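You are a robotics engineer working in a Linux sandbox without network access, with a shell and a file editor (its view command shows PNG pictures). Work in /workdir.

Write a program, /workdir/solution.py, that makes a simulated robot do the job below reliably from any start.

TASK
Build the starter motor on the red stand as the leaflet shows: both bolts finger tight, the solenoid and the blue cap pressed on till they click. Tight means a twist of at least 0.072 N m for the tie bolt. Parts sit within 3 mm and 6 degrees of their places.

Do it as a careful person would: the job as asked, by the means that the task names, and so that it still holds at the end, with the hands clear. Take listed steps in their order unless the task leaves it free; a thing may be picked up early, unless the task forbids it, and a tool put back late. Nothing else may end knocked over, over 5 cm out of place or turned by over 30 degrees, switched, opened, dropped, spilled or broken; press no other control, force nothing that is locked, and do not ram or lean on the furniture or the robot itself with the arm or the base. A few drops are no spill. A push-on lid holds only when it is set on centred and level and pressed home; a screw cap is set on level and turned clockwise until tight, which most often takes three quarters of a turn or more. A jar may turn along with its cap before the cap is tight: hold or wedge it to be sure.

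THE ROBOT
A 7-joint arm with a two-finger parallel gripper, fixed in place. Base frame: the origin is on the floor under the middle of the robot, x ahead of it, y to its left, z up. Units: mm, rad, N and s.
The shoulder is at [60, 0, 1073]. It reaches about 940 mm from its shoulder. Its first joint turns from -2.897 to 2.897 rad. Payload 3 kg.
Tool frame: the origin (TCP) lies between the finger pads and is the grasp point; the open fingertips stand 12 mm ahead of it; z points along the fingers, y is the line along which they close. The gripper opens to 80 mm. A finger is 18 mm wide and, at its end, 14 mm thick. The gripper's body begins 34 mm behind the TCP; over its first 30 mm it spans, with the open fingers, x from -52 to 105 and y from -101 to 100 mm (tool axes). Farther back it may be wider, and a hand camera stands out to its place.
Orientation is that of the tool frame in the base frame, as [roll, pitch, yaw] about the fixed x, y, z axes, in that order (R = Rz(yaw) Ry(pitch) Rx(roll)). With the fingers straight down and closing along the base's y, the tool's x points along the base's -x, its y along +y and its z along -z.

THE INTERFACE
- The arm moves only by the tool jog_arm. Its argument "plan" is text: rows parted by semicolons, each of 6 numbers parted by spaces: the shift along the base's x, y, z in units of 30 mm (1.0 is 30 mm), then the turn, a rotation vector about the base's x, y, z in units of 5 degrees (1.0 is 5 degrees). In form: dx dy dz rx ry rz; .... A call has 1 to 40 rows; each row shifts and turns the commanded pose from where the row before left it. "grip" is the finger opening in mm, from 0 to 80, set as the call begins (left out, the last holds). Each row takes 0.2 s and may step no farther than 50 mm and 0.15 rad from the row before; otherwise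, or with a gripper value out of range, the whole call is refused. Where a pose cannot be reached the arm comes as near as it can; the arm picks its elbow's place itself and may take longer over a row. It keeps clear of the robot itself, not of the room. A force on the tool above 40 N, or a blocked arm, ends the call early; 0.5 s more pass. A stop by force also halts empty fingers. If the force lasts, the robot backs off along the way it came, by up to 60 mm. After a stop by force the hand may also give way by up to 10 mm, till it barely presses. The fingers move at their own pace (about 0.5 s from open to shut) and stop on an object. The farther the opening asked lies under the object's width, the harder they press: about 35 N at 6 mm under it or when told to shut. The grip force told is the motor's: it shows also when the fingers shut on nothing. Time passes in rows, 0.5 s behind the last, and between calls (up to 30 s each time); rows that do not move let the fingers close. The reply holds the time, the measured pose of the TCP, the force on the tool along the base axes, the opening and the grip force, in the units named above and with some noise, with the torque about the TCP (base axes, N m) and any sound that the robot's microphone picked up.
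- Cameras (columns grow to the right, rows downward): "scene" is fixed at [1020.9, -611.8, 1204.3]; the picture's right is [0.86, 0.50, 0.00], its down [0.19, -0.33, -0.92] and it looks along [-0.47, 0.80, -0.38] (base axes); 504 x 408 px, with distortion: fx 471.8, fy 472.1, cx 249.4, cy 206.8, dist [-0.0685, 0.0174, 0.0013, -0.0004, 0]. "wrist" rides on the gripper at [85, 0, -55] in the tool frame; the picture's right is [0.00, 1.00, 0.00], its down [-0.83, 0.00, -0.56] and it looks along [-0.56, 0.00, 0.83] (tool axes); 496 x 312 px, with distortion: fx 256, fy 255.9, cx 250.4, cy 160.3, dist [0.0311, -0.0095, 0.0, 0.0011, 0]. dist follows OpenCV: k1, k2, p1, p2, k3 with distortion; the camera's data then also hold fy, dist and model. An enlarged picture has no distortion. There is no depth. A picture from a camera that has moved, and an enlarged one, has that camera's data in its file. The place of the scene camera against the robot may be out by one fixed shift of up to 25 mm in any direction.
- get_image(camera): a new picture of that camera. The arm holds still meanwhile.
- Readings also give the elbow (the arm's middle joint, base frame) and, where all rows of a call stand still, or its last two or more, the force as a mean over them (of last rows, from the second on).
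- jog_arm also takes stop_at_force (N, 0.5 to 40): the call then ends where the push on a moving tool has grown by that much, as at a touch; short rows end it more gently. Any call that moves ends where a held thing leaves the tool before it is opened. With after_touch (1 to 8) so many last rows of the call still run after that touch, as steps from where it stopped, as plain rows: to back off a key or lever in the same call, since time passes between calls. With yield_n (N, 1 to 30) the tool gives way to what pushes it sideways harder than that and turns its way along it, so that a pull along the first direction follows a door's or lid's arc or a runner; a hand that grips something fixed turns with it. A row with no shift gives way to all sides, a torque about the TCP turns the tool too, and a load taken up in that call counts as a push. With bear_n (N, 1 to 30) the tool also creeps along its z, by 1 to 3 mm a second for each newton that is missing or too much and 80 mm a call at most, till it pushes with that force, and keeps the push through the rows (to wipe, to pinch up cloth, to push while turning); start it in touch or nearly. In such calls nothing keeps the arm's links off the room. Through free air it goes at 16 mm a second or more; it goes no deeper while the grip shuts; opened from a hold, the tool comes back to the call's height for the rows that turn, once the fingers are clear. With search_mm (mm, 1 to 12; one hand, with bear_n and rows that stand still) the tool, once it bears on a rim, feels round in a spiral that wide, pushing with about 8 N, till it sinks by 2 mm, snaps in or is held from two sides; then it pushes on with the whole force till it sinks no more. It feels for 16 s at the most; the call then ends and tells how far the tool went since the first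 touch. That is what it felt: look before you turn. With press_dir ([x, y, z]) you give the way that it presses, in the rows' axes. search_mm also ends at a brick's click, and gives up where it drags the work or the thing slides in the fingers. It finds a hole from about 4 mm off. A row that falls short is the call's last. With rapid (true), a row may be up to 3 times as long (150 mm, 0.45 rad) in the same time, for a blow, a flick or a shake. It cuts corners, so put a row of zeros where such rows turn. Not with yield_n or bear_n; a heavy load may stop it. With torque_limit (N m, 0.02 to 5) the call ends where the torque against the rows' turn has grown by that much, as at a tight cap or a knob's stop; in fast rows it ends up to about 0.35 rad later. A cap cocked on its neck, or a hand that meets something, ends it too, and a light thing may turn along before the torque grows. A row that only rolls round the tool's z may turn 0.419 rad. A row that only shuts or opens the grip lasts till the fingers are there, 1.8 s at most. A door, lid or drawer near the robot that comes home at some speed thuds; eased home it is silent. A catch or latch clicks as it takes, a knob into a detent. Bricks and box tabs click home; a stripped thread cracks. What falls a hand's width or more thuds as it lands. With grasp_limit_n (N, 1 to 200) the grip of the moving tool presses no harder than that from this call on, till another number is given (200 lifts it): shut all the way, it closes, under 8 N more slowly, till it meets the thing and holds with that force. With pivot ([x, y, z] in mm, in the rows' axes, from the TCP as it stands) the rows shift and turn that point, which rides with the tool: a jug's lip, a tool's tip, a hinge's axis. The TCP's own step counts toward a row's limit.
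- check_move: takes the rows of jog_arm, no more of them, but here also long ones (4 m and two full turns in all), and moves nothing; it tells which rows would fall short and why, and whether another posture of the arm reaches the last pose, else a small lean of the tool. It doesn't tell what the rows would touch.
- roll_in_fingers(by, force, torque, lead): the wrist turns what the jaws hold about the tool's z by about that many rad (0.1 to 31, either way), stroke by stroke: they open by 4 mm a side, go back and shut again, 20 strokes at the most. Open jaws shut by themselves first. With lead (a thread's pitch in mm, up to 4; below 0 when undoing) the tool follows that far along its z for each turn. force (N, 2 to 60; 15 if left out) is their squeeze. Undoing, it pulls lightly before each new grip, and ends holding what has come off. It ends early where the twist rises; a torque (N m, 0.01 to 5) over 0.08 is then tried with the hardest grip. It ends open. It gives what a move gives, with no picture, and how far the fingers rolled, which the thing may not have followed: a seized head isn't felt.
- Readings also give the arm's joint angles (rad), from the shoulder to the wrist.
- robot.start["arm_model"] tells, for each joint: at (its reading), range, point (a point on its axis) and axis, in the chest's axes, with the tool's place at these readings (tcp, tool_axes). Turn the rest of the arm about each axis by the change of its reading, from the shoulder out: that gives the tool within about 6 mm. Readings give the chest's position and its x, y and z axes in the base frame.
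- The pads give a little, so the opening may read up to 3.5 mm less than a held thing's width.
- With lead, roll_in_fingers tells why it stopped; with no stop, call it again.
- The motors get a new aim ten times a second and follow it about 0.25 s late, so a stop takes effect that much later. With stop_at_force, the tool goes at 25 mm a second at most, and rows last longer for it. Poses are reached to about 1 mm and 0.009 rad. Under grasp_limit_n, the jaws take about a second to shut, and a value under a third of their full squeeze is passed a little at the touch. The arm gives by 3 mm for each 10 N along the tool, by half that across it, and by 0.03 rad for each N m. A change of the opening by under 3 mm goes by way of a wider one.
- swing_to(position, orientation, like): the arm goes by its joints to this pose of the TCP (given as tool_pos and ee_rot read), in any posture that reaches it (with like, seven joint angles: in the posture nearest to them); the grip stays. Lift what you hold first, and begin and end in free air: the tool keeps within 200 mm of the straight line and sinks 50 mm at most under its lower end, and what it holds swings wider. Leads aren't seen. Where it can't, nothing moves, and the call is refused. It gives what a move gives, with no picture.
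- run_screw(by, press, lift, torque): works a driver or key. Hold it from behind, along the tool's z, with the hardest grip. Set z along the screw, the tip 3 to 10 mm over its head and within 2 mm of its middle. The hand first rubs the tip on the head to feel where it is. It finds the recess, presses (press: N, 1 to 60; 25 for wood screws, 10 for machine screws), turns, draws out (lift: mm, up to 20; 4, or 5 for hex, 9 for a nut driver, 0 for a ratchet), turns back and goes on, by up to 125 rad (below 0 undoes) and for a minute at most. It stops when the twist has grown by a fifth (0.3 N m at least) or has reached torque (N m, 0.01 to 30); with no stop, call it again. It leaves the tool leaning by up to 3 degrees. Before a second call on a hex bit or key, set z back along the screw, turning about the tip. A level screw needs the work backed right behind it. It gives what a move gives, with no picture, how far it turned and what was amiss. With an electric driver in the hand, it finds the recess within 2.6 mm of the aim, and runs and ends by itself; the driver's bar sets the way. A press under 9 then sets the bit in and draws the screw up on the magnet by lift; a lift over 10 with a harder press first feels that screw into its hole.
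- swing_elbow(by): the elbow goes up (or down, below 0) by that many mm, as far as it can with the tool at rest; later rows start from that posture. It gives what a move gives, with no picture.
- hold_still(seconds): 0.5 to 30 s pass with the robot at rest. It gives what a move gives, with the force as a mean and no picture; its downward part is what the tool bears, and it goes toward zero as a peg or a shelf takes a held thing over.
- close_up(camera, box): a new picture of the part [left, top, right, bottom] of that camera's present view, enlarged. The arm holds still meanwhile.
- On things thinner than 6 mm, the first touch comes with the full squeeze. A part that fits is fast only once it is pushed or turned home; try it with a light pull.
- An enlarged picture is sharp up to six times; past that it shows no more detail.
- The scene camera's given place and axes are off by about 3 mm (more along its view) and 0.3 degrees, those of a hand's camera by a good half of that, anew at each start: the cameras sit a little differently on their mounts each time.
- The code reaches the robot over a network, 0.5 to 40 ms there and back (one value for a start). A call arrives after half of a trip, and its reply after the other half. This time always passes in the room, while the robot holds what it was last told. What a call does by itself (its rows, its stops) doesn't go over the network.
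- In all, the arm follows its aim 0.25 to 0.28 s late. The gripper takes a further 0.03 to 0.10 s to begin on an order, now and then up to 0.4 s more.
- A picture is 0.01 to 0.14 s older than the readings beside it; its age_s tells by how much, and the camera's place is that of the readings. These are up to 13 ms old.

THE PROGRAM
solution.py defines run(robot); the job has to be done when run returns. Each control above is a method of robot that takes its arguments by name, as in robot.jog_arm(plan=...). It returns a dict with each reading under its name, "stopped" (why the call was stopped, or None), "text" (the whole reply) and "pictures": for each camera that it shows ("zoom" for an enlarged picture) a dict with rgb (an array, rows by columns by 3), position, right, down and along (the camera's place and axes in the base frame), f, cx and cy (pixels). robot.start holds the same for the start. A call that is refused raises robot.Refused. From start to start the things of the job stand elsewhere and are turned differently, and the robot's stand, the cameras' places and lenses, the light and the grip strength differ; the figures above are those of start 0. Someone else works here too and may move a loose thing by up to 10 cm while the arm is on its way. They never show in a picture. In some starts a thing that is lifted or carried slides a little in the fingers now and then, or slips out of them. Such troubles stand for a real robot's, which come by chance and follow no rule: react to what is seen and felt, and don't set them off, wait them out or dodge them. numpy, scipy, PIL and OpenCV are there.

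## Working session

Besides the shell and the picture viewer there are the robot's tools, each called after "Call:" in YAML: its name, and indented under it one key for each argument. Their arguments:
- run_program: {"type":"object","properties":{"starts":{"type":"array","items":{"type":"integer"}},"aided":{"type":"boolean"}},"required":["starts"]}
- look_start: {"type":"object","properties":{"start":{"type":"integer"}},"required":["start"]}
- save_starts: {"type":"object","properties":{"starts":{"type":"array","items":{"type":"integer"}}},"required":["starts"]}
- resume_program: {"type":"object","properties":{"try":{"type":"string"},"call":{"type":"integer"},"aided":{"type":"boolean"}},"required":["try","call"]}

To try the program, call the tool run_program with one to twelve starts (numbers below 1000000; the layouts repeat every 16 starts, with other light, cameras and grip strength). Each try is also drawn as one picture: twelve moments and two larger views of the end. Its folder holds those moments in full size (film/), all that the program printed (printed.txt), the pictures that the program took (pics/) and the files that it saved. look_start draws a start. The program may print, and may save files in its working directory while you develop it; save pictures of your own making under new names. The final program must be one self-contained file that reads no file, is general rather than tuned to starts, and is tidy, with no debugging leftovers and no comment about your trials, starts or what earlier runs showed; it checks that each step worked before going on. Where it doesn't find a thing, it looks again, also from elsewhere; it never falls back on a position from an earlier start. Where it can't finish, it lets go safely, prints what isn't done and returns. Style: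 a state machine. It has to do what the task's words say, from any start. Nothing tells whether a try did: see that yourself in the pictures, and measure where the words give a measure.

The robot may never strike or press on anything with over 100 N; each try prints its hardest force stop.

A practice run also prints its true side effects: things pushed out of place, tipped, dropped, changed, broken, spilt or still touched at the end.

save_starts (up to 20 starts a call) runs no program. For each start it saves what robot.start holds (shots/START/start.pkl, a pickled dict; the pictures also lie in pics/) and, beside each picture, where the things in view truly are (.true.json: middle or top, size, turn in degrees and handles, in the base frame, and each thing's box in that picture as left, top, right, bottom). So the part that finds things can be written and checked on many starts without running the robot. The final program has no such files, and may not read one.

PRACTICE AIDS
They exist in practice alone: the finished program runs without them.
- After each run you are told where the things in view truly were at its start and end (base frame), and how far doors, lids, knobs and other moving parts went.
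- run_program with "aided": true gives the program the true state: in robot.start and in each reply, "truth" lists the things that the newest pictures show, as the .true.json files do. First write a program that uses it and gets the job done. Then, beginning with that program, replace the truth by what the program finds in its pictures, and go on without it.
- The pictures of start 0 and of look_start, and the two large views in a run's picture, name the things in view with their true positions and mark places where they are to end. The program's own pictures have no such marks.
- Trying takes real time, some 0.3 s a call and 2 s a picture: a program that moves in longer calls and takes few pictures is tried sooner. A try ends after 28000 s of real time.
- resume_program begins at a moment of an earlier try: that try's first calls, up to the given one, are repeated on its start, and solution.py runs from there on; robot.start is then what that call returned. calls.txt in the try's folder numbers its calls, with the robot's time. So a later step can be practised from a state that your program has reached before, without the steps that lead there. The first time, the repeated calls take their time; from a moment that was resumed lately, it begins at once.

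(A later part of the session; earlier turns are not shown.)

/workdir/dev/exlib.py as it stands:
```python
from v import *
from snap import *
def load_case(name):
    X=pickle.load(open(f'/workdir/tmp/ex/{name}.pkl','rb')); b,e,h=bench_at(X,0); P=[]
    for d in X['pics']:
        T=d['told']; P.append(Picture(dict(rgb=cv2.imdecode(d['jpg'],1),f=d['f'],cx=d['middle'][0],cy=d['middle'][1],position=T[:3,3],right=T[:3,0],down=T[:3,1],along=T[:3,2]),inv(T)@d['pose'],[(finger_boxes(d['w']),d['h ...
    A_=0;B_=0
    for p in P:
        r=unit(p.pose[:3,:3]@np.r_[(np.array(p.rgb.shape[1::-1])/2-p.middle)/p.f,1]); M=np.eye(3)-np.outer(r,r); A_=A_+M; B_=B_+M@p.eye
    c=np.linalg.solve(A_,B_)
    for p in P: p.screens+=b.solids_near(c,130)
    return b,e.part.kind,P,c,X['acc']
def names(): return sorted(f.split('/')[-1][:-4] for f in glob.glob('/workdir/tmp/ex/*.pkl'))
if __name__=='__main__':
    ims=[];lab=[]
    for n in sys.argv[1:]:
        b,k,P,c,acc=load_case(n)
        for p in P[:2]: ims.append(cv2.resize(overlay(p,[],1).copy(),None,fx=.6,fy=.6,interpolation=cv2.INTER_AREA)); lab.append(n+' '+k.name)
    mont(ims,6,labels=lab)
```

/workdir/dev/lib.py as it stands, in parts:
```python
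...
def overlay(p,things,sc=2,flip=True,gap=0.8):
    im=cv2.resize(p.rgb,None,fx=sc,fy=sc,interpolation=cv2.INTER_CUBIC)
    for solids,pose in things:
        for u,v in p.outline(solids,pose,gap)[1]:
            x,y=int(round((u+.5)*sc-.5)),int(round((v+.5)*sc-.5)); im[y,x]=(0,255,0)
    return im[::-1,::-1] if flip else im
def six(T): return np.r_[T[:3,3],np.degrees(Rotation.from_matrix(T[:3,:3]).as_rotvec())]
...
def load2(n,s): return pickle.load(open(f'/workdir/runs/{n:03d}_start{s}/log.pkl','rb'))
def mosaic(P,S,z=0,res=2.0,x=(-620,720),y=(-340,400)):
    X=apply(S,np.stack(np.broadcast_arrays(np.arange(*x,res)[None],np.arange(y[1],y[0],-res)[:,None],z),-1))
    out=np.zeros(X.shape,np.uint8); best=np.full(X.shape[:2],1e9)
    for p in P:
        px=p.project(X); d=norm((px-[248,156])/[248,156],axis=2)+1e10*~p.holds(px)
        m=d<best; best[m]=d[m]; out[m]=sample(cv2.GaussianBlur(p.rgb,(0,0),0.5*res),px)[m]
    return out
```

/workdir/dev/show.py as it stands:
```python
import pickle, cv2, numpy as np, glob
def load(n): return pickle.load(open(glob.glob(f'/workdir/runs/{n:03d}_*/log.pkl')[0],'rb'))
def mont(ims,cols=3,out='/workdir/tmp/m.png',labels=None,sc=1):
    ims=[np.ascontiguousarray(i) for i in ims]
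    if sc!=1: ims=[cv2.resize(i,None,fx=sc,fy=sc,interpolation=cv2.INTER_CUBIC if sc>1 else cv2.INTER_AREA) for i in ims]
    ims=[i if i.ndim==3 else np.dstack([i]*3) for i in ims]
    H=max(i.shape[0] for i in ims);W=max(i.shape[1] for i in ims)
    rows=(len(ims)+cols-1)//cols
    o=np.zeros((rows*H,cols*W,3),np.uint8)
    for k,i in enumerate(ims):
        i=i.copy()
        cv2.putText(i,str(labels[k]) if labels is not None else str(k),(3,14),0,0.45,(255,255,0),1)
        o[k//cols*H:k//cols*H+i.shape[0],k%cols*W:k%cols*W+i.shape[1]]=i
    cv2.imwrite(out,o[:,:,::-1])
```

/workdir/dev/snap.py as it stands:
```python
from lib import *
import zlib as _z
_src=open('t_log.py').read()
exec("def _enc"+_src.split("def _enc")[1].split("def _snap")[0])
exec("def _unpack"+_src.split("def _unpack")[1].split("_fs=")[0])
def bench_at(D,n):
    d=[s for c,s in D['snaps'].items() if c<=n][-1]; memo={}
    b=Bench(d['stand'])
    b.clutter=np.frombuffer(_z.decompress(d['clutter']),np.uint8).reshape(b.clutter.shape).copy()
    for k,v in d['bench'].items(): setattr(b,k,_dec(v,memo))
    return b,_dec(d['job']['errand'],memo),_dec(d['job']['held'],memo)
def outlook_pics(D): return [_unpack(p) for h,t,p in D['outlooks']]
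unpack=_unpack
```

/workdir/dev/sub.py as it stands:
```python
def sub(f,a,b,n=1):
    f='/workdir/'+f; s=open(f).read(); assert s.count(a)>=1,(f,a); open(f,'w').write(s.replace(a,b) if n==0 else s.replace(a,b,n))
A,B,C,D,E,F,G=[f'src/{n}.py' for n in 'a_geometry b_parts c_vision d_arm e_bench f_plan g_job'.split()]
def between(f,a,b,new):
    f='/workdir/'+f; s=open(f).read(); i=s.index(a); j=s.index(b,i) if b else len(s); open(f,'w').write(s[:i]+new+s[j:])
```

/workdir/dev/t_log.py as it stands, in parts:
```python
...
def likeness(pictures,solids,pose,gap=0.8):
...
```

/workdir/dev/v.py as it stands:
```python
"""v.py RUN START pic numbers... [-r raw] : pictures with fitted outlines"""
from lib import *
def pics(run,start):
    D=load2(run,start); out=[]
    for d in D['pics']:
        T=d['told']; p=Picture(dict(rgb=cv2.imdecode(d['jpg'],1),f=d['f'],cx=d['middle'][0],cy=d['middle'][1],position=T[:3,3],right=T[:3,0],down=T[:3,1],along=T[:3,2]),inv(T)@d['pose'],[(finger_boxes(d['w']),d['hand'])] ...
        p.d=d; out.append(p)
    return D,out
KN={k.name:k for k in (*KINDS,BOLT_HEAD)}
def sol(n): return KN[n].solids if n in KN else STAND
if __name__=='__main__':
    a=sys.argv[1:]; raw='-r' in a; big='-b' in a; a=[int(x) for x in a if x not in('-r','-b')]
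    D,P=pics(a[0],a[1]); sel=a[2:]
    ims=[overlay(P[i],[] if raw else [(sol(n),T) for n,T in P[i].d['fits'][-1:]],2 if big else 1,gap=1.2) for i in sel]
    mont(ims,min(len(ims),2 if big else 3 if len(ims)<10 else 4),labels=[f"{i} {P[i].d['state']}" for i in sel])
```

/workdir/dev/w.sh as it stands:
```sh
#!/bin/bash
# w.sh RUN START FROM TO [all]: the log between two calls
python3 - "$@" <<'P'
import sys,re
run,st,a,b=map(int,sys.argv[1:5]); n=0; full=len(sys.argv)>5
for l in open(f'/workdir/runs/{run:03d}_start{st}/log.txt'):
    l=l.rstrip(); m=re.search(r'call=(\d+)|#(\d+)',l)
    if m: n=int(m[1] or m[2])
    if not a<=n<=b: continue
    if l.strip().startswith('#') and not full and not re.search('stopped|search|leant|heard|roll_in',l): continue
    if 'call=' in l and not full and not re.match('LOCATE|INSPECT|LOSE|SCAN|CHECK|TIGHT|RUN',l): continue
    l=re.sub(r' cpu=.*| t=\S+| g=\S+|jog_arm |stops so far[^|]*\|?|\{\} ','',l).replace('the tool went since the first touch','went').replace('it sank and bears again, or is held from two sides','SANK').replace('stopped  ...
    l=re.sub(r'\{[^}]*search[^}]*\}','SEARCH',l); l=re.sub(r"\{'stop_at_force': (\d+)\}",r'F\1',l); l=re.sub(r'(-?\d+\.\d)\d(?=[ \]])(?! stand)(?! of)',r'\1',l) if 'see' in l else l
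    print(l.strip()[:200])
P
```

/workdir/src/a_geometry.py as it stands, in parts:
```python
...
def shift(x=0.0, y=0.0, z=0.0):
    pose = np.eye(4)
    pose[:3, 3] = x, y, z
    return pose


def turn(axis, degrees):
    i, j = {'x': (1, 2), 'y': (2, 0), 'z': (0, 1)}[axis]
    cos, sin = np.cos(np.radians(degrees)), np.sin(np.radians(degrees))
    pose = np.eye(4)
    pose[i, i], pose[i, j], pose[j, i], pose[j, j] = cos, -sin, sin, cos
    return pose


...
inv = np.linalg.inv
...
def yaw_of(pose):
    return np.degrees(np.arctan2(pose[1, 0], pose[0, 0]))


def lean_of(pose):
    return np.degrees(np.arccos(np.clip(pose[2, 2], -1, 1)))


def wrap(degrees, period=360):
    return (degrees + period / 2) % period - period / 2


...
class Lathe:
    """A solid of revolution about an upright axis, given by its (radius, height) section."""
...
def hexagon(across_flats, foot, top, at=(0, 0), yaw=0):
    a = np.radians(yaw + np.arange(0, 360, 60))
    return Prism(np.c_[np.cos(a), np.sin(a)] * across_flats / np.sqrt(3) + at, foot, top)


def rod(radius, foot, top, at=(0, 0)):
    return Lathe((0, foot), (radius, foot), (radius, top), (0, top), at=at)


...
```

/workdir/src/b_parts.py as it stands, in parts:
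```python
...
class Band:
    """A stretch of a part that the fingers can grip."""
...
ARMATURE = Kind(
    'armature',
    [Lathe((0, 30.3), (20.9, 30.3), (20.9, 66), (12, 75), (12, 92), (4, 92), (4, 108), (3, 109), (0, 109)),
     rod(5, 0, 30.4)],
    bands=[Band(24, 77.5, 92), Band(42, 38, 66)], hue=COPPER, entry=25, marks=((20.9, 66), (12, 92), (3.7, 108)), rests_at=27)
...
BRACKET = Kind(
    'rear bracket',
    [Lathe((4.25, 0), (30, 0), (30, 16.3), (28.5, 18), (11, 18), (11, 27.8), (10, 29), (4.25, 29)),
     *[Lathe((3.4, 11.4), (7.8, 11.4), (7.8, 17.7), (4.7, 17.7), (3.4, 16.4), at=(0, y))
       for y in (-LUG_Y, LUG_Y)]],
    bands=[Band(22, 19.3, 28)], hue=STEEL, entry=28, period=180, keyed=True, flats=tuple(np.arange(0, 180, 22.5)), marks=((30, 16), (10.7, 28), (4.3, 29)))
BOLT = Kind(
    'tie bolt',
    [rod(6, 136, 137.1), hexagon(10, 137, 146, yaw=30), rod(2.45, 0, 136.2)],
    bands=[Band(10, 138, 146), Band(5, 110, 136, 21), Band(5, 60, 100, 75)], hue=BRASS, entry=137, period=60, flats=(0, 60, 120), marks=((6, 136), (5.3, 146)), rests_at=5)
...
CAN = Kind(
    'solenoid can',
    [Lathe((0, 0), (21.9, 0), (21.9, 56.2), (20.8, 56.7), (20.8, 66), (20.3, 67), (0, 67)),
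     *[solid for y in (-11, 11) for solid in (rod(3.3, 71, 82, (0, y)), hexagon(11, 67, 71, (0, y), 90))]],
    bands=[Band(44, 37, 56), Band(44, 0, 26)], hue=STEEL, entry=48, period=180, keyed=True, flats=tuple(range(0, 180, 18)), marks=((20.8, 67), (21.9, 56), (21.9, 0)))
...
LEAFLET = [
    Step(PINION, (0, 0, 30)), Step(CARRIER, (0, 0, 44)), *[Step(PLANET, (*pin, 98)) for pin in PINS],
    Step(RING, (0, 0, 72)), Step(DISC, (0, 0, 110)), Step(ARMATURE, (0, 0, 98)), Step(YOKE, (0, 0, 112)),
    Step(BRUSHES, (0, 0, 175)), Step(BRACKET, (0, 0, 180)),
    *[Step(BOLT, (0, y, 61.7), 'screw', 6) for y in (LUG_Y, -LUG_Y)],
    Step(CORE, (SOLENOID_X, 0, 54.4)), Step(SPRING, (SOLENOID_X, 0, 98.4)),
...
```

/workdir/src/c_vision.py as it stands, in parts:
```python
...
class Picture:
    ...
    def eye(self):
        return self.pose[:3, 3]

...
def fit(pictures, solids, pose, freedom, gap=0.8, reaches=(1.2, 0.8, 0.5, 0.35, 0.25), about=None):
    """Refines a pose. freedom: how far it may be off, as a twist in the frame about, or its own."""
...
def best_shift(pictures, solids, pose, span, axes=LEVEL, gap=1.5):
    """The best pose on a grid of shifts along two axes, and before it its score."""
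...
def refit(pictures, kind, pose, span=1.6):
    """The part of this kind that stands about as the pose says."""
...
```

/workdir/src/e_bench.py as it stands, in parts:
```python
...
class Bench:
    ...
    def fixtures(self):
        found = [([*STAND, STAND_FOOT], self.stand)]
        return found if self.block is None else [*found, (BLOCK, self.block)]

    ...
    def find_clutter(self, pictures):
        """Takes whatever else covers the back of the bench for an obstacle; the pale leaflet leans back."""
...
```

```bash
cd /workdir/dev && cat > k4.py <<'E'
from lib import *
from collections import defaultdict
for run in (27,30):
  for d in sorted(glob.glob(f'/workdir/runs/{run:03d}_start*')):
    s=int(d.split('start')[1]); E=load2(run,s)['errs']; out=[]; tw=False; low=defaultdict(list)
    for n,st,stop,aim,pose,aim2,elb,q in E:
        q=np.degrees(q); t=abs(q[4])>100 or abs(q[2])>75
        if t!=tw: out.append(f"{'IN' if t else 'out'}@{n}:{st[:5]} q3 {q[2]:.0f} q5 {q[4]:.0f} q6 {q[5]:.0f} L{180-lean_of(pose):.0f}" if t else f'out@{n}'); tw=t
        if q[5]<8 and not t: low[st[:5]].append(round(q[5]))
    print(run,s,'; '.join(out)[:330],{k:(len(v),min(v)) for k,v in low.items() if k!='calib'})
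E
python3 k4.py
```

```text
27 48 IN@350:carry q3 97 q5 -10 q6 34 L36; out@354; IN@358:inspe q3 77 q5 -12 q6 30 L40; out@359 {'appro': (1, 5), 'take': (5, 1)}
27 49  {'appro': (1, 0), 'take': (6, -4)}
27 51  {}
27 53  {}
27 54  {}
27 55 IN@498:carry q3 76 q5 -22 q6 57 L35; out@499 {'take': (2, 6)}
27 56  {}
27 58  {'appro': (1, 3), 'take': (5, 0)}
27 59  {'take': (2, 5)}
27 60  {'appro': (1, 5), 'take': (3, 0)}
27 61  {'appro': (2, 5), 'take': (13, 2)}
27 62 IN@22:surve q3 105 q5 21 q6 97 L20; out@349 {}
30 64  {'appro': (2, 2), 'take': (10, -15), 'lose': (2, -15), 'scan': (1, 0)}
30 65  {}
30 66 IN@656:lose q3 78 q5 -32 q6 32 L39; out@658; IN@663:scan q3 83 q5 -70 q6 49 L34; out@669; IN@676:appro q3 11 q5 -124 q6 2 L28; out@681 {'appro': (2, -13), 'take': (11, -14)}
30 68 IN@13:calib q3 32 q5 -131 q6 1 L34; out@15; IN@19:calib q3 80 q5 -56 q6 40 L11; out@87 {'appro': (1, -4), 'take': (9, -15), 'lose': (2, -15)}
30 69  {'take': (2, 7)}
30 70  {'appro': (1, -3), 'take': (8, -6), 'lose': (2, -1)}
30 71  {'appro': (2, 4), 'take': (10, -20), 'lose': (2, -20), 'scan': (1, -9)}
30 73 IN@631:lose q3 2 q5 -111 q6 -20 L31 {'appro': (3, -19), 'take': (16, -23), 'lose': (1, -19)}
30 74 IN@627:lose q3 79 q5 -44 q6 38 L37; out@630; IN@634:scan q3 86 q5 -75 q6 52 L34; out@639; IN@667:scan q3 83 q5 -71 q6 49 L34; out@670; IN@682:exami q3 106 q5 -29 q6 31 L5; out@686; IN@699:scan q3 81 q5 -63 q6 47 L32; out@704; IN@822:scan q3 128 q5 35 q6 30 L34; out@828 {'take': (10, -20), 'appro': (2, -18)}
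30 76 IN@243:scan q3 76 q5 -60 q6 42 L34; out@248 {'appro': (1, -5), 'take': (9, -12), 'lose': (2, -10)}
30 78  {'appro': (1, 4), 'take': (7, 1)}
30 79 IN@605:scan q3 82 q5 -34 q6 35 L38; out@606; IN@612:scan q3 83 q5 -71 q6 50 L34; out@616 {'appro': (3, -18), 'take': (10, -21)}
```

```bash
cd /workdir && dev/w.sh 30 73 477 520 | cut -c1-170 | head -50; cd dev; python3 v.py 30 73 95 96 97 98 99 86
```

```text
LOCATE tie bolt call=477
see [95] 0.59 stand[154.4 152.5 2.5 79.6 73.0 52.3]
tie bolt cost 17.1 tilt 70 lean 17>70 partlean 87>0 w10 z151 open 24.0 skew 0,0
see [96] 0.20 stand[154.4 152.3 1.9 78.8 72.9 51.6]
CHECK_GRIP tie bolt call=486
see [97] 0.31 stand[-1.1 -37.1 207.9 0.2 0.2 24.0] grip[2.3 -1.2 -0.3 -5.5 0.1 2.2]
see [97] 0.35 stand[49.1 -26.1 201.4 -10.4 -14.4 49.4] grip[-11.0 2.6 10.5 14.8 18.9 -6.4]
see [97] 0.42 stand[51.8 -25.7 201.5 -7.6 -17.2 37.2] grip[-12.1 0.9 10.5 4.8 19.2 -2.2]
see [97] 0.51 stand[1.2 -36.8 195.8 0.7 1.3 36.1] grip[-6.9 0.9 9.0 5.7 -1.0 -1.8]
see [97] 0.53 stand[-17.3 -41.4 202.5 4.1 7.6 42.5] grip[-1.3 1.4 6.8 12.0 -7.9 -4.1]
#492 20 F8 p=[311.5, 526.4, 957.3] F=[-3.4, 2.0, 0.8] w=0.2 row 19: TOUCH
INSPECT tie bolt call=494
see [98, 99] 0.57 stand[-0.0 -37.3 67.6 -0.0 -0.0 57.0]
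RUN_DOWN tie bolt call=498
#503 roll_in_fingers 1 {'by': 25.132741228718345, 'force': 20, 'torque': 0.08, 'lead': 1.0} p=[323.1, 515.3, 956.4] F=[-0.2, -0.8, 0.1] w=17.4 fingers rolled: 20.246 | st
best 101 0.59 stand[-0.08 -37.45 64.19 -0.00 0.00 95.85] lean 0 of 0.55/0 0.52/0 0.42/0
AGAIN the bolt does not go in
RUN_DOWN tie bolt call=509
#513 roll_in_fingers 1 {'by': 14.08855539850391, 'force': 20, 'torque': 0.08, 'lead': 1.0} p=[324.2, 514.7, 952.9] F=[-0.3, 0.7, 0.1] w=16.3 fingers rolled: 14.085 | stro
best 103 0.60 stand[0.07 -37.46 61.92 0.00 0.00 128.23] lean 0 of 0.55/0 0.54/0
TIGHTEN tie bolt call=519
```

View /workdir/tmp/m.png

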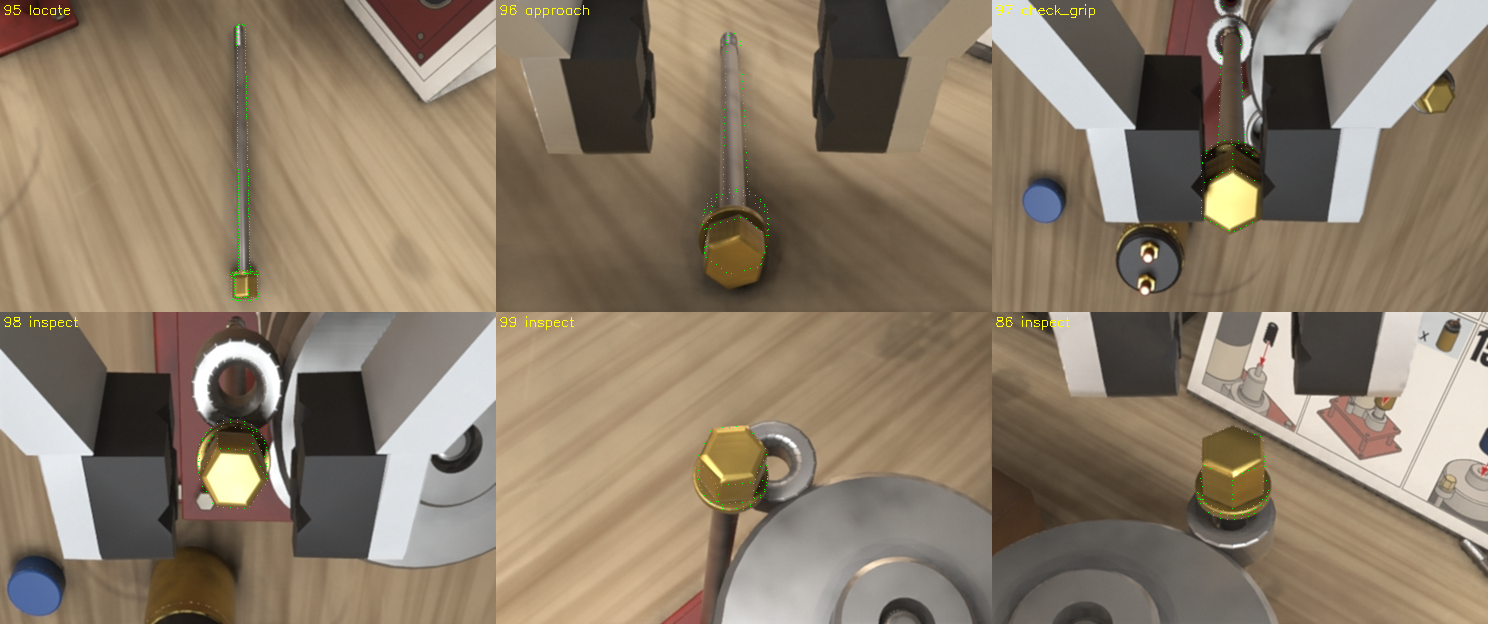

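```bash
cd /workdir/dev && cat > mkin.py <<'E'
"""collects all inspect pictures -> ../tmp/in/*.pkl"""
from v import *
from snap import *
import os
os.makedirs('../tmp/in',exist_ok=True)
for run in map(int,sys.argv[1:]):
  for d in sorted(glob.glob(f'/workdir/runs/{run:03d}_start*')):
    s=int(d.split('start')[1]); D=load2(run,s); by={}
    for p in D['pics']:
        if p['state']=='inspect': by.setdefault(p['n'],[]).append(p)
    for n,ps in by.items():
        c=[c for c in D['snaps'] if c<n][-1]
        pickle.dump(dict(snaps={0:D['snaps'][c]},pics=ps,acc=ps[0]['fits'][0][1]),open(f'../tmp/in/{ps[0]["fits"][0][0].replace(" ","")}_{run}_{s}_{n:03d}.pkl','wb'))
E
python3 mkin.py 27 30; cat >> exlib.py <<'E'
def inspects(pat): return ['../in/'+f.split('/')[-1][:-4] for f in sorted(glob.glob(f'/workdir/tmp/in/{pat}*.pkl'))]
E
cat > e4.py <<'E'
from exlib import *
out=[]
for n in inspects('bolthead'):
    b,k,P,c,acc=load_case(n); br=next(t for t in b.fitted if t.kind is BRACKET)
    for p in P: p.screens[1:]=[(BOLT.solids,acc),(BRACKET.solids[:1],br.pose)]
    sc=[best_shift(P,BRACKET.solids[1:],br.pose@turn('z',y),1)[0] for y in range(-24,25,2)]
    out.append(f'{n[-9:]} {2*np.argmax(sc)-24} {max(sc):.2f}')
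print(out)
ims=[]
for n in inspects('solenoidcan'):
    b,k,P,c,acc=load_case(n); seat=b.stand@shift(*LEAFLET[15].seat)
    for p in P: p.screens[1:]=[s for s in p.screens[1:] if s[0][0] is not CAN.solids[0]]
    print(n[-9:],six(inv(seat)@acc).round(1),round(likeness(P,CAN.solids,acc),2))
    if '30_66' in n or '30_79' in n: ims+=[overlay(p,[(CAN.solids,seat)],1) for p in P]
mont(ims[:6],3)
E
python3 e4.py
```

```text
['27_48_526 2 0.58', '27_49_358 0 0.55', '27_49_406 0 0.61', '27_51_356 2 0.60', '27_54_311 0 0.55', '27_54_355 0 0.60', '27_55_331 2 0.53', '27_55_377 0 0.58', '27_56_380 2 0.60', '27_58_371 0 0.56', '27_58_419 0 0.55', '27_59_440 2 0.60', '27_59_480 0 0.54', '27_61_397 2 0.63', '27_62_341 0 0.60', '30_66_463 -2 0.59', '30_66_510 0 0.61', '30_71_435 0 0.55', '30_71_477 0 0.64', '30_73_442 2 0.59', '30_73_498 -14 0.59', '30_79_409 0 0.57', '30_79_451 2 0.59']
27_49_528 [-0.3  0.2  0.4  0.   0.2  0.1] 0.65
27_54_477 [ -0.6   0.4   0.1  -0.   -0.2 177.9] 0.6
27_55_510 [ 0.3 -0.1  0.3  0.1  0.2  2.1] 0.65
27_58_547 [  0.1   0.1   0.4   0.3   0.  178.7] 0.66
30_64_378 [  0.    0.6   0.3   0.1  -0.4 179.4] 0.72
30_66_718 [  -0.1    0.5    0.2   -0.3    0.1 -175.5] 0.66
30_66_739 [-0.2  0.3  0.2 -0.   0.2  6.6] 0.67
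30_66_763 [  -0.2    0.5    0.2   -0.3    0.1 -173.4] 0.66
30_66_786 [ 0.1  0.1  0.4 -0.   0.2  6.3] 0.66
30_66_809 [-0.5  0.2  0.2 -0.1  0.2 -1.9] 0.66
30_69_412 [ -0.2   0.4   0.2   0.4  -0.2 179.3] 0.7
30_70_285 [  0.2   0.1   0.5   0.2  -0.3 179.6] 0.73
30_71_644 [  -0.2    0.4    0.4   -0.4    0.  -177.8] 0.67
30_76_293 [  0.3   0.1   0.8  -0.1  -0.5 179.5] 0.73
30_78_364 [ -0.3   0.3   0.5   0.4  -0.  178.5] 0.7
30_79_661 [-0.7 -0.5  0.1  0.   0.4  6.5] 0.63
30_79_681 [   0.1    0.4    0.3   -0.1    0.  -174. ] 0.62
30_79_701 [-0.2  0.6  0.2  0.1  0.3  4.5] 0.63
30_79_722 [  -0.1   -0.3    0.4   -0.4   -0.4 -176.1] 0.63
30_79_744 [  -0.2    0.4    0.3   -0.5   -0.1 -177.9] 0.62
```

View /workdir/tmp/m.png

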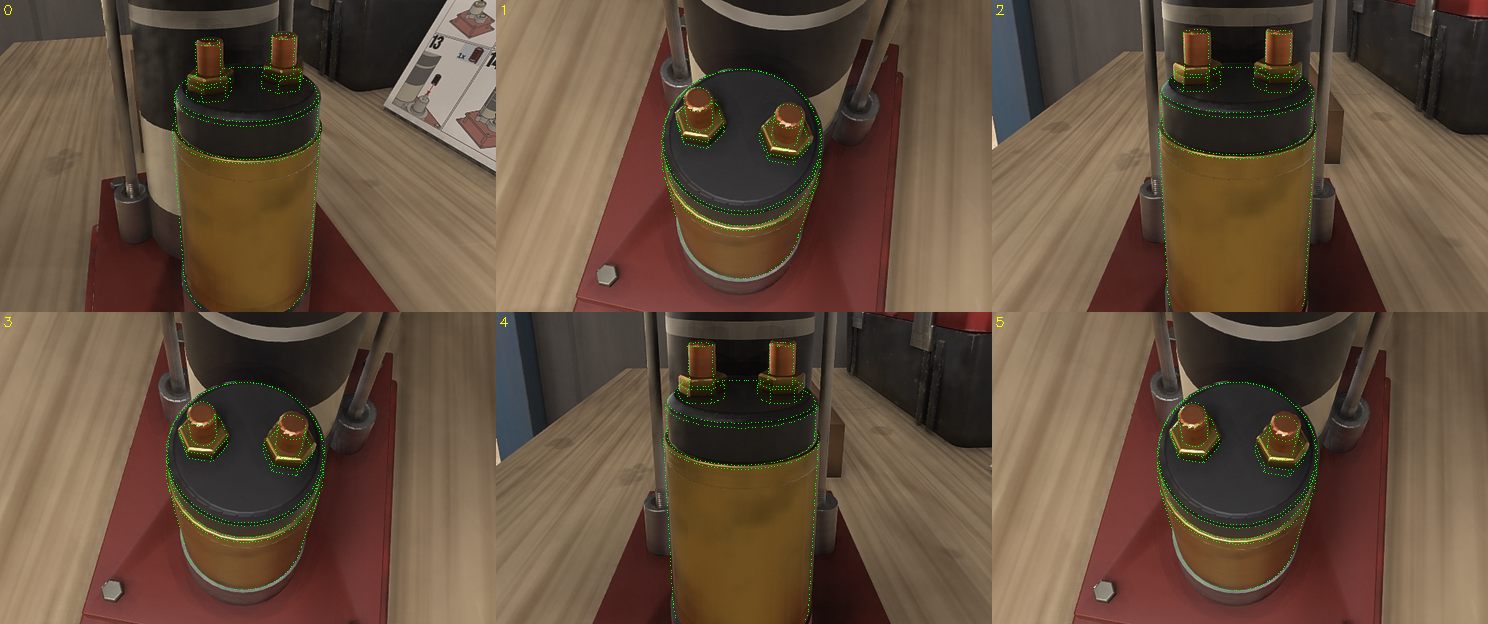

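```bash
cd /workdir/dev && cat > e5.py <<'E'
from exlib import *
C_=[]
for n in inspects('solenoidcan')[::2]:
    b,k,P,c,acc=load_case(n); seat=b.stand@shift(*LEAFLET[15].seat)
    for p in P: p.screens[1:]=[]
    T=fit(P,CAN.solids[:1],seat,(1,1,.01,0.005,0.005,0)); C_.append((P,T,seat))
def mk(v):
    top,r,hf,ht,hw,rr,rt,y0,sh=v
    return [Lathe((0, 0), (21.9, 0), (21.9, sh), (r, sh+.5), (r, top-1), (r-.5, top), (0, top)),*[s for y in (-y0, y0) for s in (rod(rr, ht, rt, (0, y)), hexagon(hw, top+hf, ht, (0, y), 90))]]
v=np.array([68,20.8,0,73,11,3.3,82.5,11,56.2])
def sc(v): S=mk(v); return np.mean([likeness(P,S,T,1.2) for P,T,_ in C_])
for it in range(2):
    for i in (0,1,3,4,5,6,7,8):
        ds=np.array([-1,-.5,0,.5,1])*(0.5 if i in(1,5,7) else 1)/(1+it); s=[sc(v+np.eye(9)[i]*d) for d in ds]; v[i]+=ds[np.argmax(s)]
    print(v,max(s),flush=True)
K=replace(CAN,solids=mk(v))
print([round(wrap(yaw_of(inv(seat)@refit(P,K,seat).pose),180),1).item() for P,T,seat in C_])
mont([overlay(p,[(K.solids,T)],2) for P,T,_ in C_[3:5] for p in P],2)
E
python3 e5.py
```

```text
[67.   20.8   0.   73.5  11.    3.55 82.5  11.   56.7 ] 0.6847394228862707
[67.25 20.8   0.   73.5  11.25  3.67 82.5  11.   56.7 ] 0.6935464104453157
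[0.3, -0.6, 0.1, 5.5, 5.8, 0.6, 1.8, -1.2, 4.0, 4.6]
```

View /workdir/tmp/m.png

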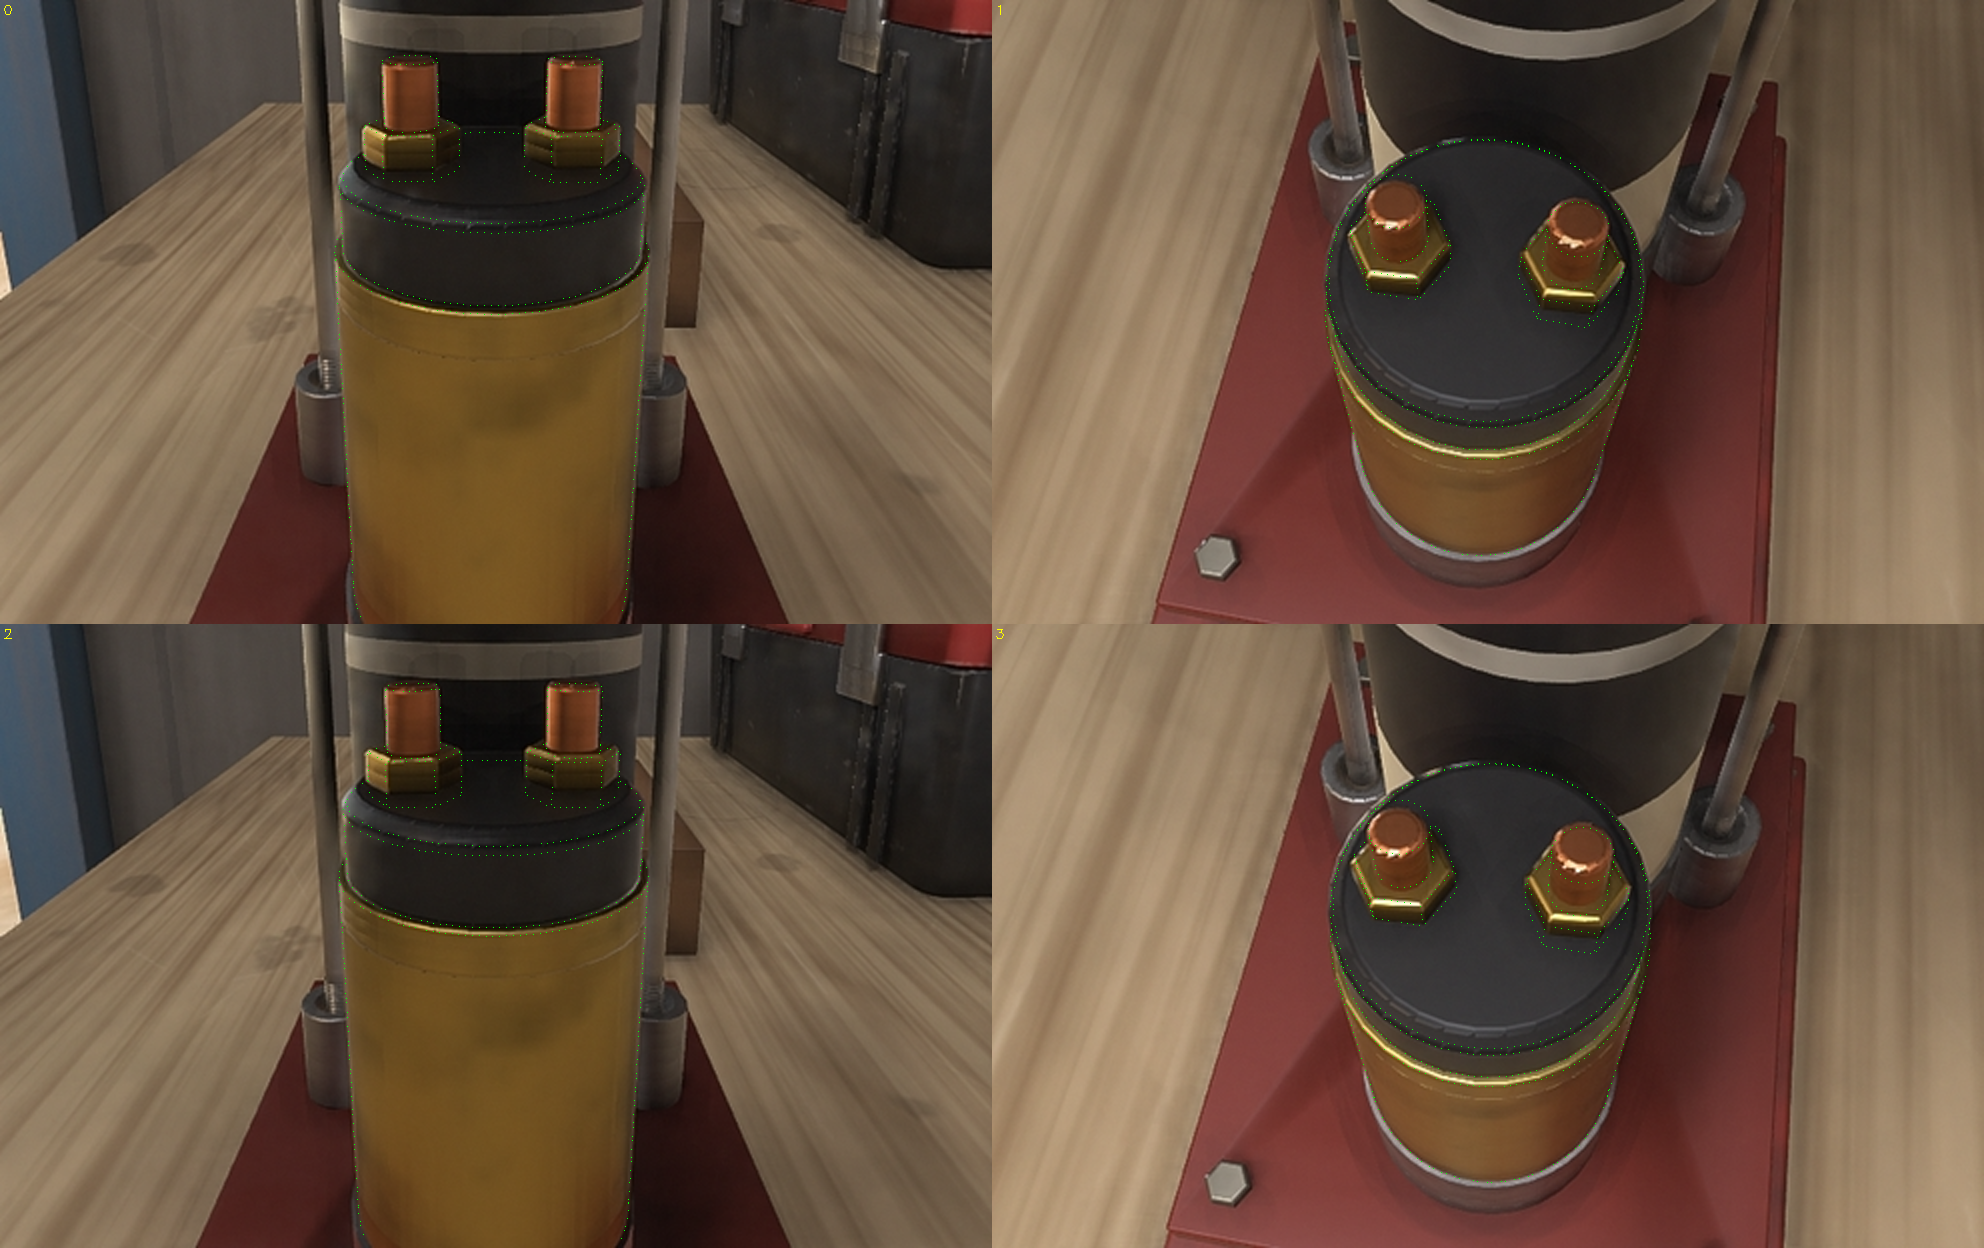

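```bash
cd /workdir/dev && python3 - <<'E'
s=open('e5.py').read()
s=s.replace("(r, top-1), (r-.5, top), (0, top)]","XX").replace("(r, top-1), (r-.5, top)","(r, 67.3), (18.8, top)").replace("rod(rr, ht, rt, (0, y))","Lathe((0,ht),(3.7,ht),(3.7,rt-1),(rr,rt),(0,rt),at=(0,y))")
s=s.replace("[68,20.8,0,73,11,3.3,82.5,11,56.2]","[70,20.8,0,74,11.2,3.0,82,11,56.6]").replace("in range(2)","in (1,)")
s=s.replace("C_[3:5]","C_[3:4]")
open('e5.py','w').write(s)
E
python3 e5.py
```

```text
[69.5  20.93  0.   73.5  11.45  3.25 82.5  10.88 56.85] 0.6938792394271605
[1.4, -1.4, -0.1, 3.8, 4.8, 1.0, 1.4, -0.3, 3.6, 5.2]
```

```bash
cd /workdir && dev/w.sh 30 66 695 812 | cut -c1-170 | grep -v "^[A-Z]"; dev/w.sh 30 79 640 700 | cut -c1-170 | grep -v "^[A-Z]"; cd dev; python3 v.py 30 66 125 126 128 129 130 131
```

```text
see [119] 0.76 stand[328.9 -4.4 0.0 -0.0 -0.0 94.8]
solenoid can cost 12.4 tilt 35 lean 35>35 partlean 0>0 w44 z52 open 58.0 skew 0,0
see [120] 0.62 stand[328.9 -4.3 -0.0 -0.0 -0.0 94.4]
see [121] 0.83 stand[57.3 1.8 127.7 0.0 -0.2 179.9] grip[1.4 -0.4 0.2 -0.1 0.0 0.0]
see [122, 123] 0.66 stand[55.8 0.5 72.2 -0.0 -0.2 -175.5]
see [124] 0.72 stand[56.0 0.2 72.2 0.0 0.2 -1.7]
see [124] 0.72 stand[55.9 0.3 72.2 0.1 0.3 -1.9]
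solenoid can cost 11.0 tilt 40 lean 40>40 partlean 0>0 w44 z52 open 58.0 skew 0,0
see [125] 0.49 stand[56.0 0.4 72.2 0.2 0.2 -2.1]
#726 2 {'grip': 0.0} p=[497.6, 464.0, 862.5] F=[-2.5, -3.8, 0.7] w=43.8 heard: snap
#727 12 t=1876.1 p=[497.8, 466.2, 911.7] F=[0.1, 0.6, -3.5] w=43.8 heard: pop
see [126] 0.83 stand[56.3 0.5 126.7 -0.1 -0.3 -0.1] grip[-0.8 -0.4 -1.0 -0.0 0.0 0.0]
see [127, 128] 0.67 stand[55.7 0.3 72.1 0.0 0.1 6.5]
see [129] 0.73 stand[55.8 0.1 72.1 0.0 -0.1 179.9]
see [129] 0.73 stand[55.6 0.1 72.2 0.0 -0.3 179.6]
solenoid can cost 11.1 tilt 40 lean 40>40 partlean 0>0 w44 z52 open 58.0 skew 0,0
see [130] 0.53 stand[55.7 0.1 72.2 0.1 -0.2 179.3]
see [131] 0.81 stand[56.9 -0.0 129.1 -0.0 -0.0 179.8] grip[-2.0 -0.6 -1.0 0.0 0.2 0.0]
see [132, 133] 0.66 stand[55.7 0.4 72.2 -0.1 -0.1 -173.4]
see [134] 0.75 stand[55.8 0.3 72.2 0.0 0.1 0.2]
see [134] 0.74 stand[55.7 0.2 72.2 -0.0 0.2 0.3]
solenoid can cost 11.1 tilt 40 lean 40>40 partlean 0>0 w44 z52 open 58.0 skew 0,0
see [135] 0.56 stand[55.7 0.3 72.2 -0.0 0.2 0.1]
see [136] 0.85 stand[55.4 -0.1 129.9 -0.2 0.2 0.0] grip[-0.0 -0.4 -0.1 -0.1 0.2 0.1]
#778 25 F8 p=[498.5, 464.9, 881.3] F=[-0.6, -1.1, -2.8] w=43.6 row 20: TOUCH
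see [137, 138] 0.66 stand[56.0 0.0 72.3 -0.0 0.1 6.3]
see [139] 0.74 stand[55.9 0.1 72.3 -0.0 0.1 6.6]
see [139] 0.73 stand[55.7 0.0 72.3 -0.0 0.3 6.7]
solenoid can cost 11.2 tilt 40 lean 40>40 partlean 0>0 w44 z52 open 58.0 skew 0,0
see [140] 0.56 stand[55.9 0.0 72.4 -0.1 0.1 6.7]
see [141] 0.84 stand[56.4 0.6 127.9 -0.2 0.3 0.0] grip[-1.8 -0.3 -0.4 -0.0 -0.2 0.0]
see [142, 143] 0.66 stand[55.5 0.2 72.2 -0.1 0.1 -1.9]
see [144] 0.80 stand[139.5 121.5 0.0 0.0 0.0 -0.0]
blue cap cost 11.8 tilt 20 lean 20>20 partlean 0>0 w27 z16 open 41.0 skew 0,0
see [117] 0.77 stand[427.8 -40.7 0.0 0.0 0.0 5.3]
solenoid can cost 12.4 tilt 35 lean 35>35 partlean 0>0 w44 z52 open 58.0 skew 0,0
see [118] 0.60 stand[427.7 -40.7 -0.0 0.0 0.0 5.2]
see [119] 0.79 stand[55.5 -0.7 126.8 0.0 -0.0 -0.1] grip[0.0 0.7 1.2 -0.1 -0.1 0.0]
see [120, 121] 0.63 stand[55.2 -0.5 72.1 0.0 0.3 6.5]
see [122] 0.67 stand[55.1 -0.2 72.1 0.0 -0.3 -179.9]
see [122] 0.67 stand[55.0 -0.1 72.1 -0.1 -0.4 179.6]
solenoid can cost 11.2 tilt 40 lean 40>40 partlean 0>0 w44 z52 open 58.0 skew 0,0
see [123] 0.49 stand[55.1 -0.3 72.1 0.0 -0.3 179.4]
see [124] 0.82 stand[56.3 -1.3 128.7 -0.0 -0.2 -179.9] grip[-0.0 1.1 1.0 -0.1 0.0 0.0]
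see [125, 126] 0.62 stand[56.1 0.3 72.3 -0.0 -0.0 -174.0]
see [127] 0.70 stand[55.8 0.5 72.3 0.0 0.0 2.8]
see [127] 0.71 stand[55.3 0.4 72.3 -0.0 0.5 2.5]
solenoid can cost 11.3 tilt 40 lean 41>40 partlean 1>0 w44 z52 open 58.0 skew 0,0
see [128] 0.53 stand[55.3 0.5 72.3 0.0 0.5 2.4]
see [129] 0.82 stand[56.5 -1.1 128.2 -0.1 0.0 0.0] grip[0.5 1.1 0.5 -0.0 0.0 0.0]
see [130, 131] 0.63 stand[55.8 0.5 72.1 0.1 0.2 4.5]
```

View /workdir/tmp/m.png

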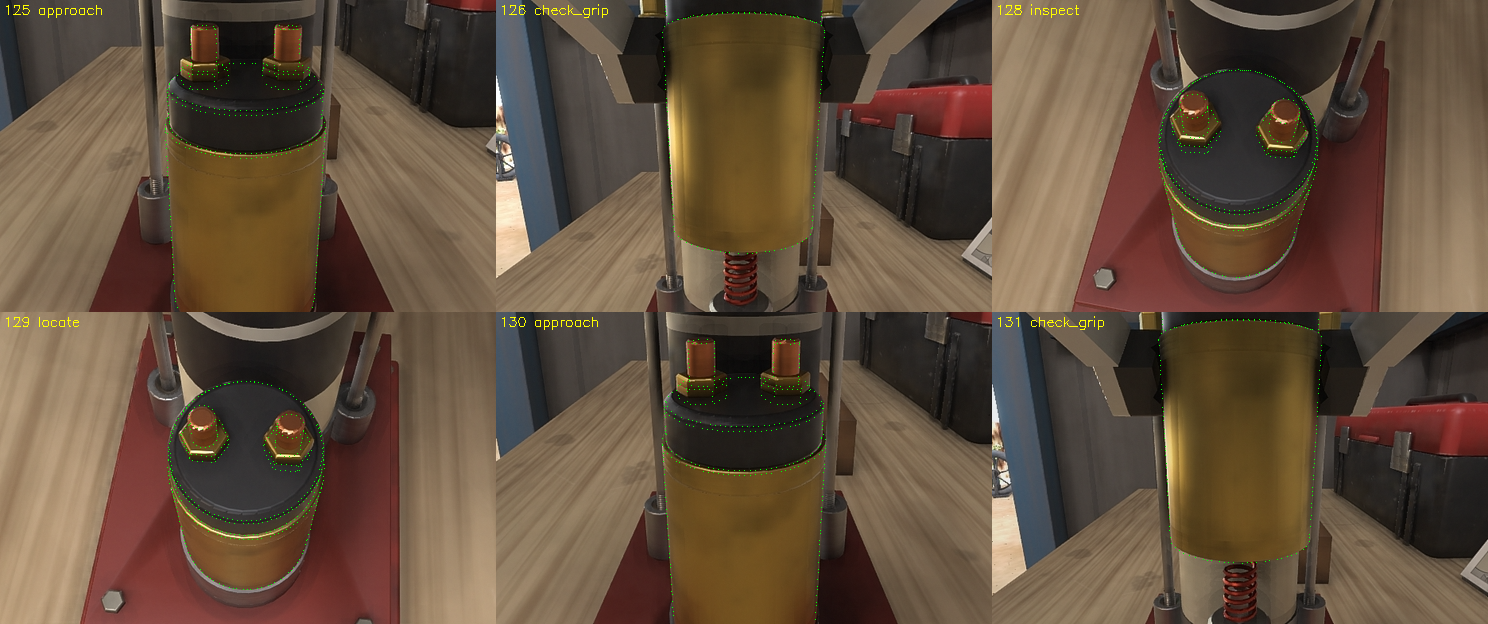

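```bash
cd /workdir/dev && python3 - <<'E'
from sub import *
between(B,"    [Lathe((0, 0), (21.9, 0), (21.9, 56.2)","    bands=[Band(44","""    [Lathe((0, 0), (21.9, 0), (21.9, 56.6), (20.9, 57.1), (20.9, 67.3), (18.8, 69.7), (0, 69.7)),
     *[solid for y in (-11, 11) for solid in (
         Lathe((0, 73.7), (3.7, 73.7), (3.7, 81.3), (3.1, 82.2), (0, 82.2), at=(0, y)),
         hexagon(11.3, 69.7, 73.7, (0, y), 90))]],
""")
E
cat > e6.py <<'E'
from v import *
from snap import *
for st,r in ((66,range(122,144)),(79,range(120,141))):
    D,P=pics(30,st); b,e,h=bench_at(D,700); seat=b.stand@shift(*LEAFLET[15].seat); o=[]
    for i in r:
        if P[i].d['state']=='check_grip': o.append('\n'); continue
        T=fit([P[i]],CAN.solids[:1],seat,(1,1,.01,0.005,0.005,0))
        Y=np.arange(-10,11); s=[best_shift([P[i]],CAN.solids[1:],T@turn('z',y),0.8,gap=0.6)[0] for y in Y]
        o.append(f'{i}{P[i].d["state"][:3]} {Y[np.argmax(s)]} ({max(s):.2f}/{s[10]:.2f})')
    print(*o)
E
python3 e6.py; grep -i "solenoid" ../runs/030_start66/*.txt | grep -v "log.txt\|calls" | head -5 | cut -c1-250; ls ../runs/030_start66
```

```text
122ins 1 (0.56/0.55) 123ins 2 (0.70/0.66) 124loc 1 (0.67/0.66) 125app 4 (0.54/0.52) 
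 127ins 3 (0.57/0.54) 128ins 4 (0.68/0.59) 129loc 4 (0.70/0.61) 130app 4 (0.55/0.50) 
 132ins 5 (0.56/0.50) 133ins 4 (0.70/0.55) 134loc 5 (0.69/0.55) 135app 6 (0.54/0.48) 
 137ins 5 (0.54/0.48) 138ins 5 (0.70/0.54) 139loc 5 (0.68/0.56) 140app 4 (0.58/0.50) 
 142ins 0 (0.54/0.54) 143ins -2 (0.71/0.68)
120ins 4 (0.54/0.50) 121ins 2 (0.66/0.60) 122loc 3 (0.62/0.59) 123app 5 (0.50/0.47) 
 125ins 6 (0.50/0.49) 126ins 4 (0.66/0.59) 127loc 3 (0.65/0.58) 128app 2 (0.50/0.47) 
 130ins 0 (0.52/0.52) 131ins 1 (0.67/0.67) 132loc 1 (0.67/0.65) 133app 1 (0.55/0.52) 
 135ins 5 (0.49/0.44) 136ins 4 (0.68/0.56) 137loc 4 (0.66/0.59) 138app 7 (0.49/0.44) 
 140ins 2 (0.51/0.51)
calls.txt
film
film.png
log.pkl
log.txt
pics
printed.txt
solution.py
```

```bash
cd /workdir/dev && cat > mksv.py <<'E'
from v import *
from snap import *
import os
os.makedirs('../tmp/sv',exist_ok=True)
for run in map(int,sys.argv[1:]):
  for d in sorted(glob.glob(f'/workdir/runs/{run:03d}_start*')):
    s=int(d.split('start')[1]); D=load2(run,s)
    c=next(c for c,x in D['snaps'].items() if x['state'] in('choose','locate'))
    pickle.dump(dict(snaps={0:D['snaps'][c]},outlooks=D['outlooks']),open(f'../tmp/sv/{s:03d}.pkl','wb'))
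E
python3 mksv.py 27 30; cat >> exlib.py <<'E'
def survey_case(s):
    X=pickle.load(open(f'/workdir/tmp/sv/{s:03d}.pkl','rb')); b,e,h=bench_at(X,0); P=outlook_pics(X)
    for p in P: p.screens+=b.fixtures()+[(t.kind.solids,t.pose) for t in b.loose if t.kind is ARMATURE]
    return b,P
def surveys(): return sorted(int(f[-7:-4]) for f in glob.glob('/workdir/tmp/sv/*.pkl'))
E
cat > e7.py <<'E'
from exlib import *
ims=[];lab=[]
for s in surveys():
    b,P=survey_case(s)
    if 'n' in sys.argv: b.find_clutter(P)
    im=mosaic(P,b.stand,res=1.5,x=(-560,160),y=(130,330))
    c=b.clutter; 
    for x in range(0,720,3):
        ys=np.nonzero(c[:,x])[0]
        if len(ys) and 131<ys[0]-260<329: im[int((330-(ys[0]-260))/1.5),int(x/1.5)]=(0,255,0) if c[ys[0],x]>100 else (255,0,0)
    ims.append(im); lab.append(f'{s} L{s%16}')
mont(ims,4,labels=lab)
E
python3 e7.py n
```

```text
(no output)
```

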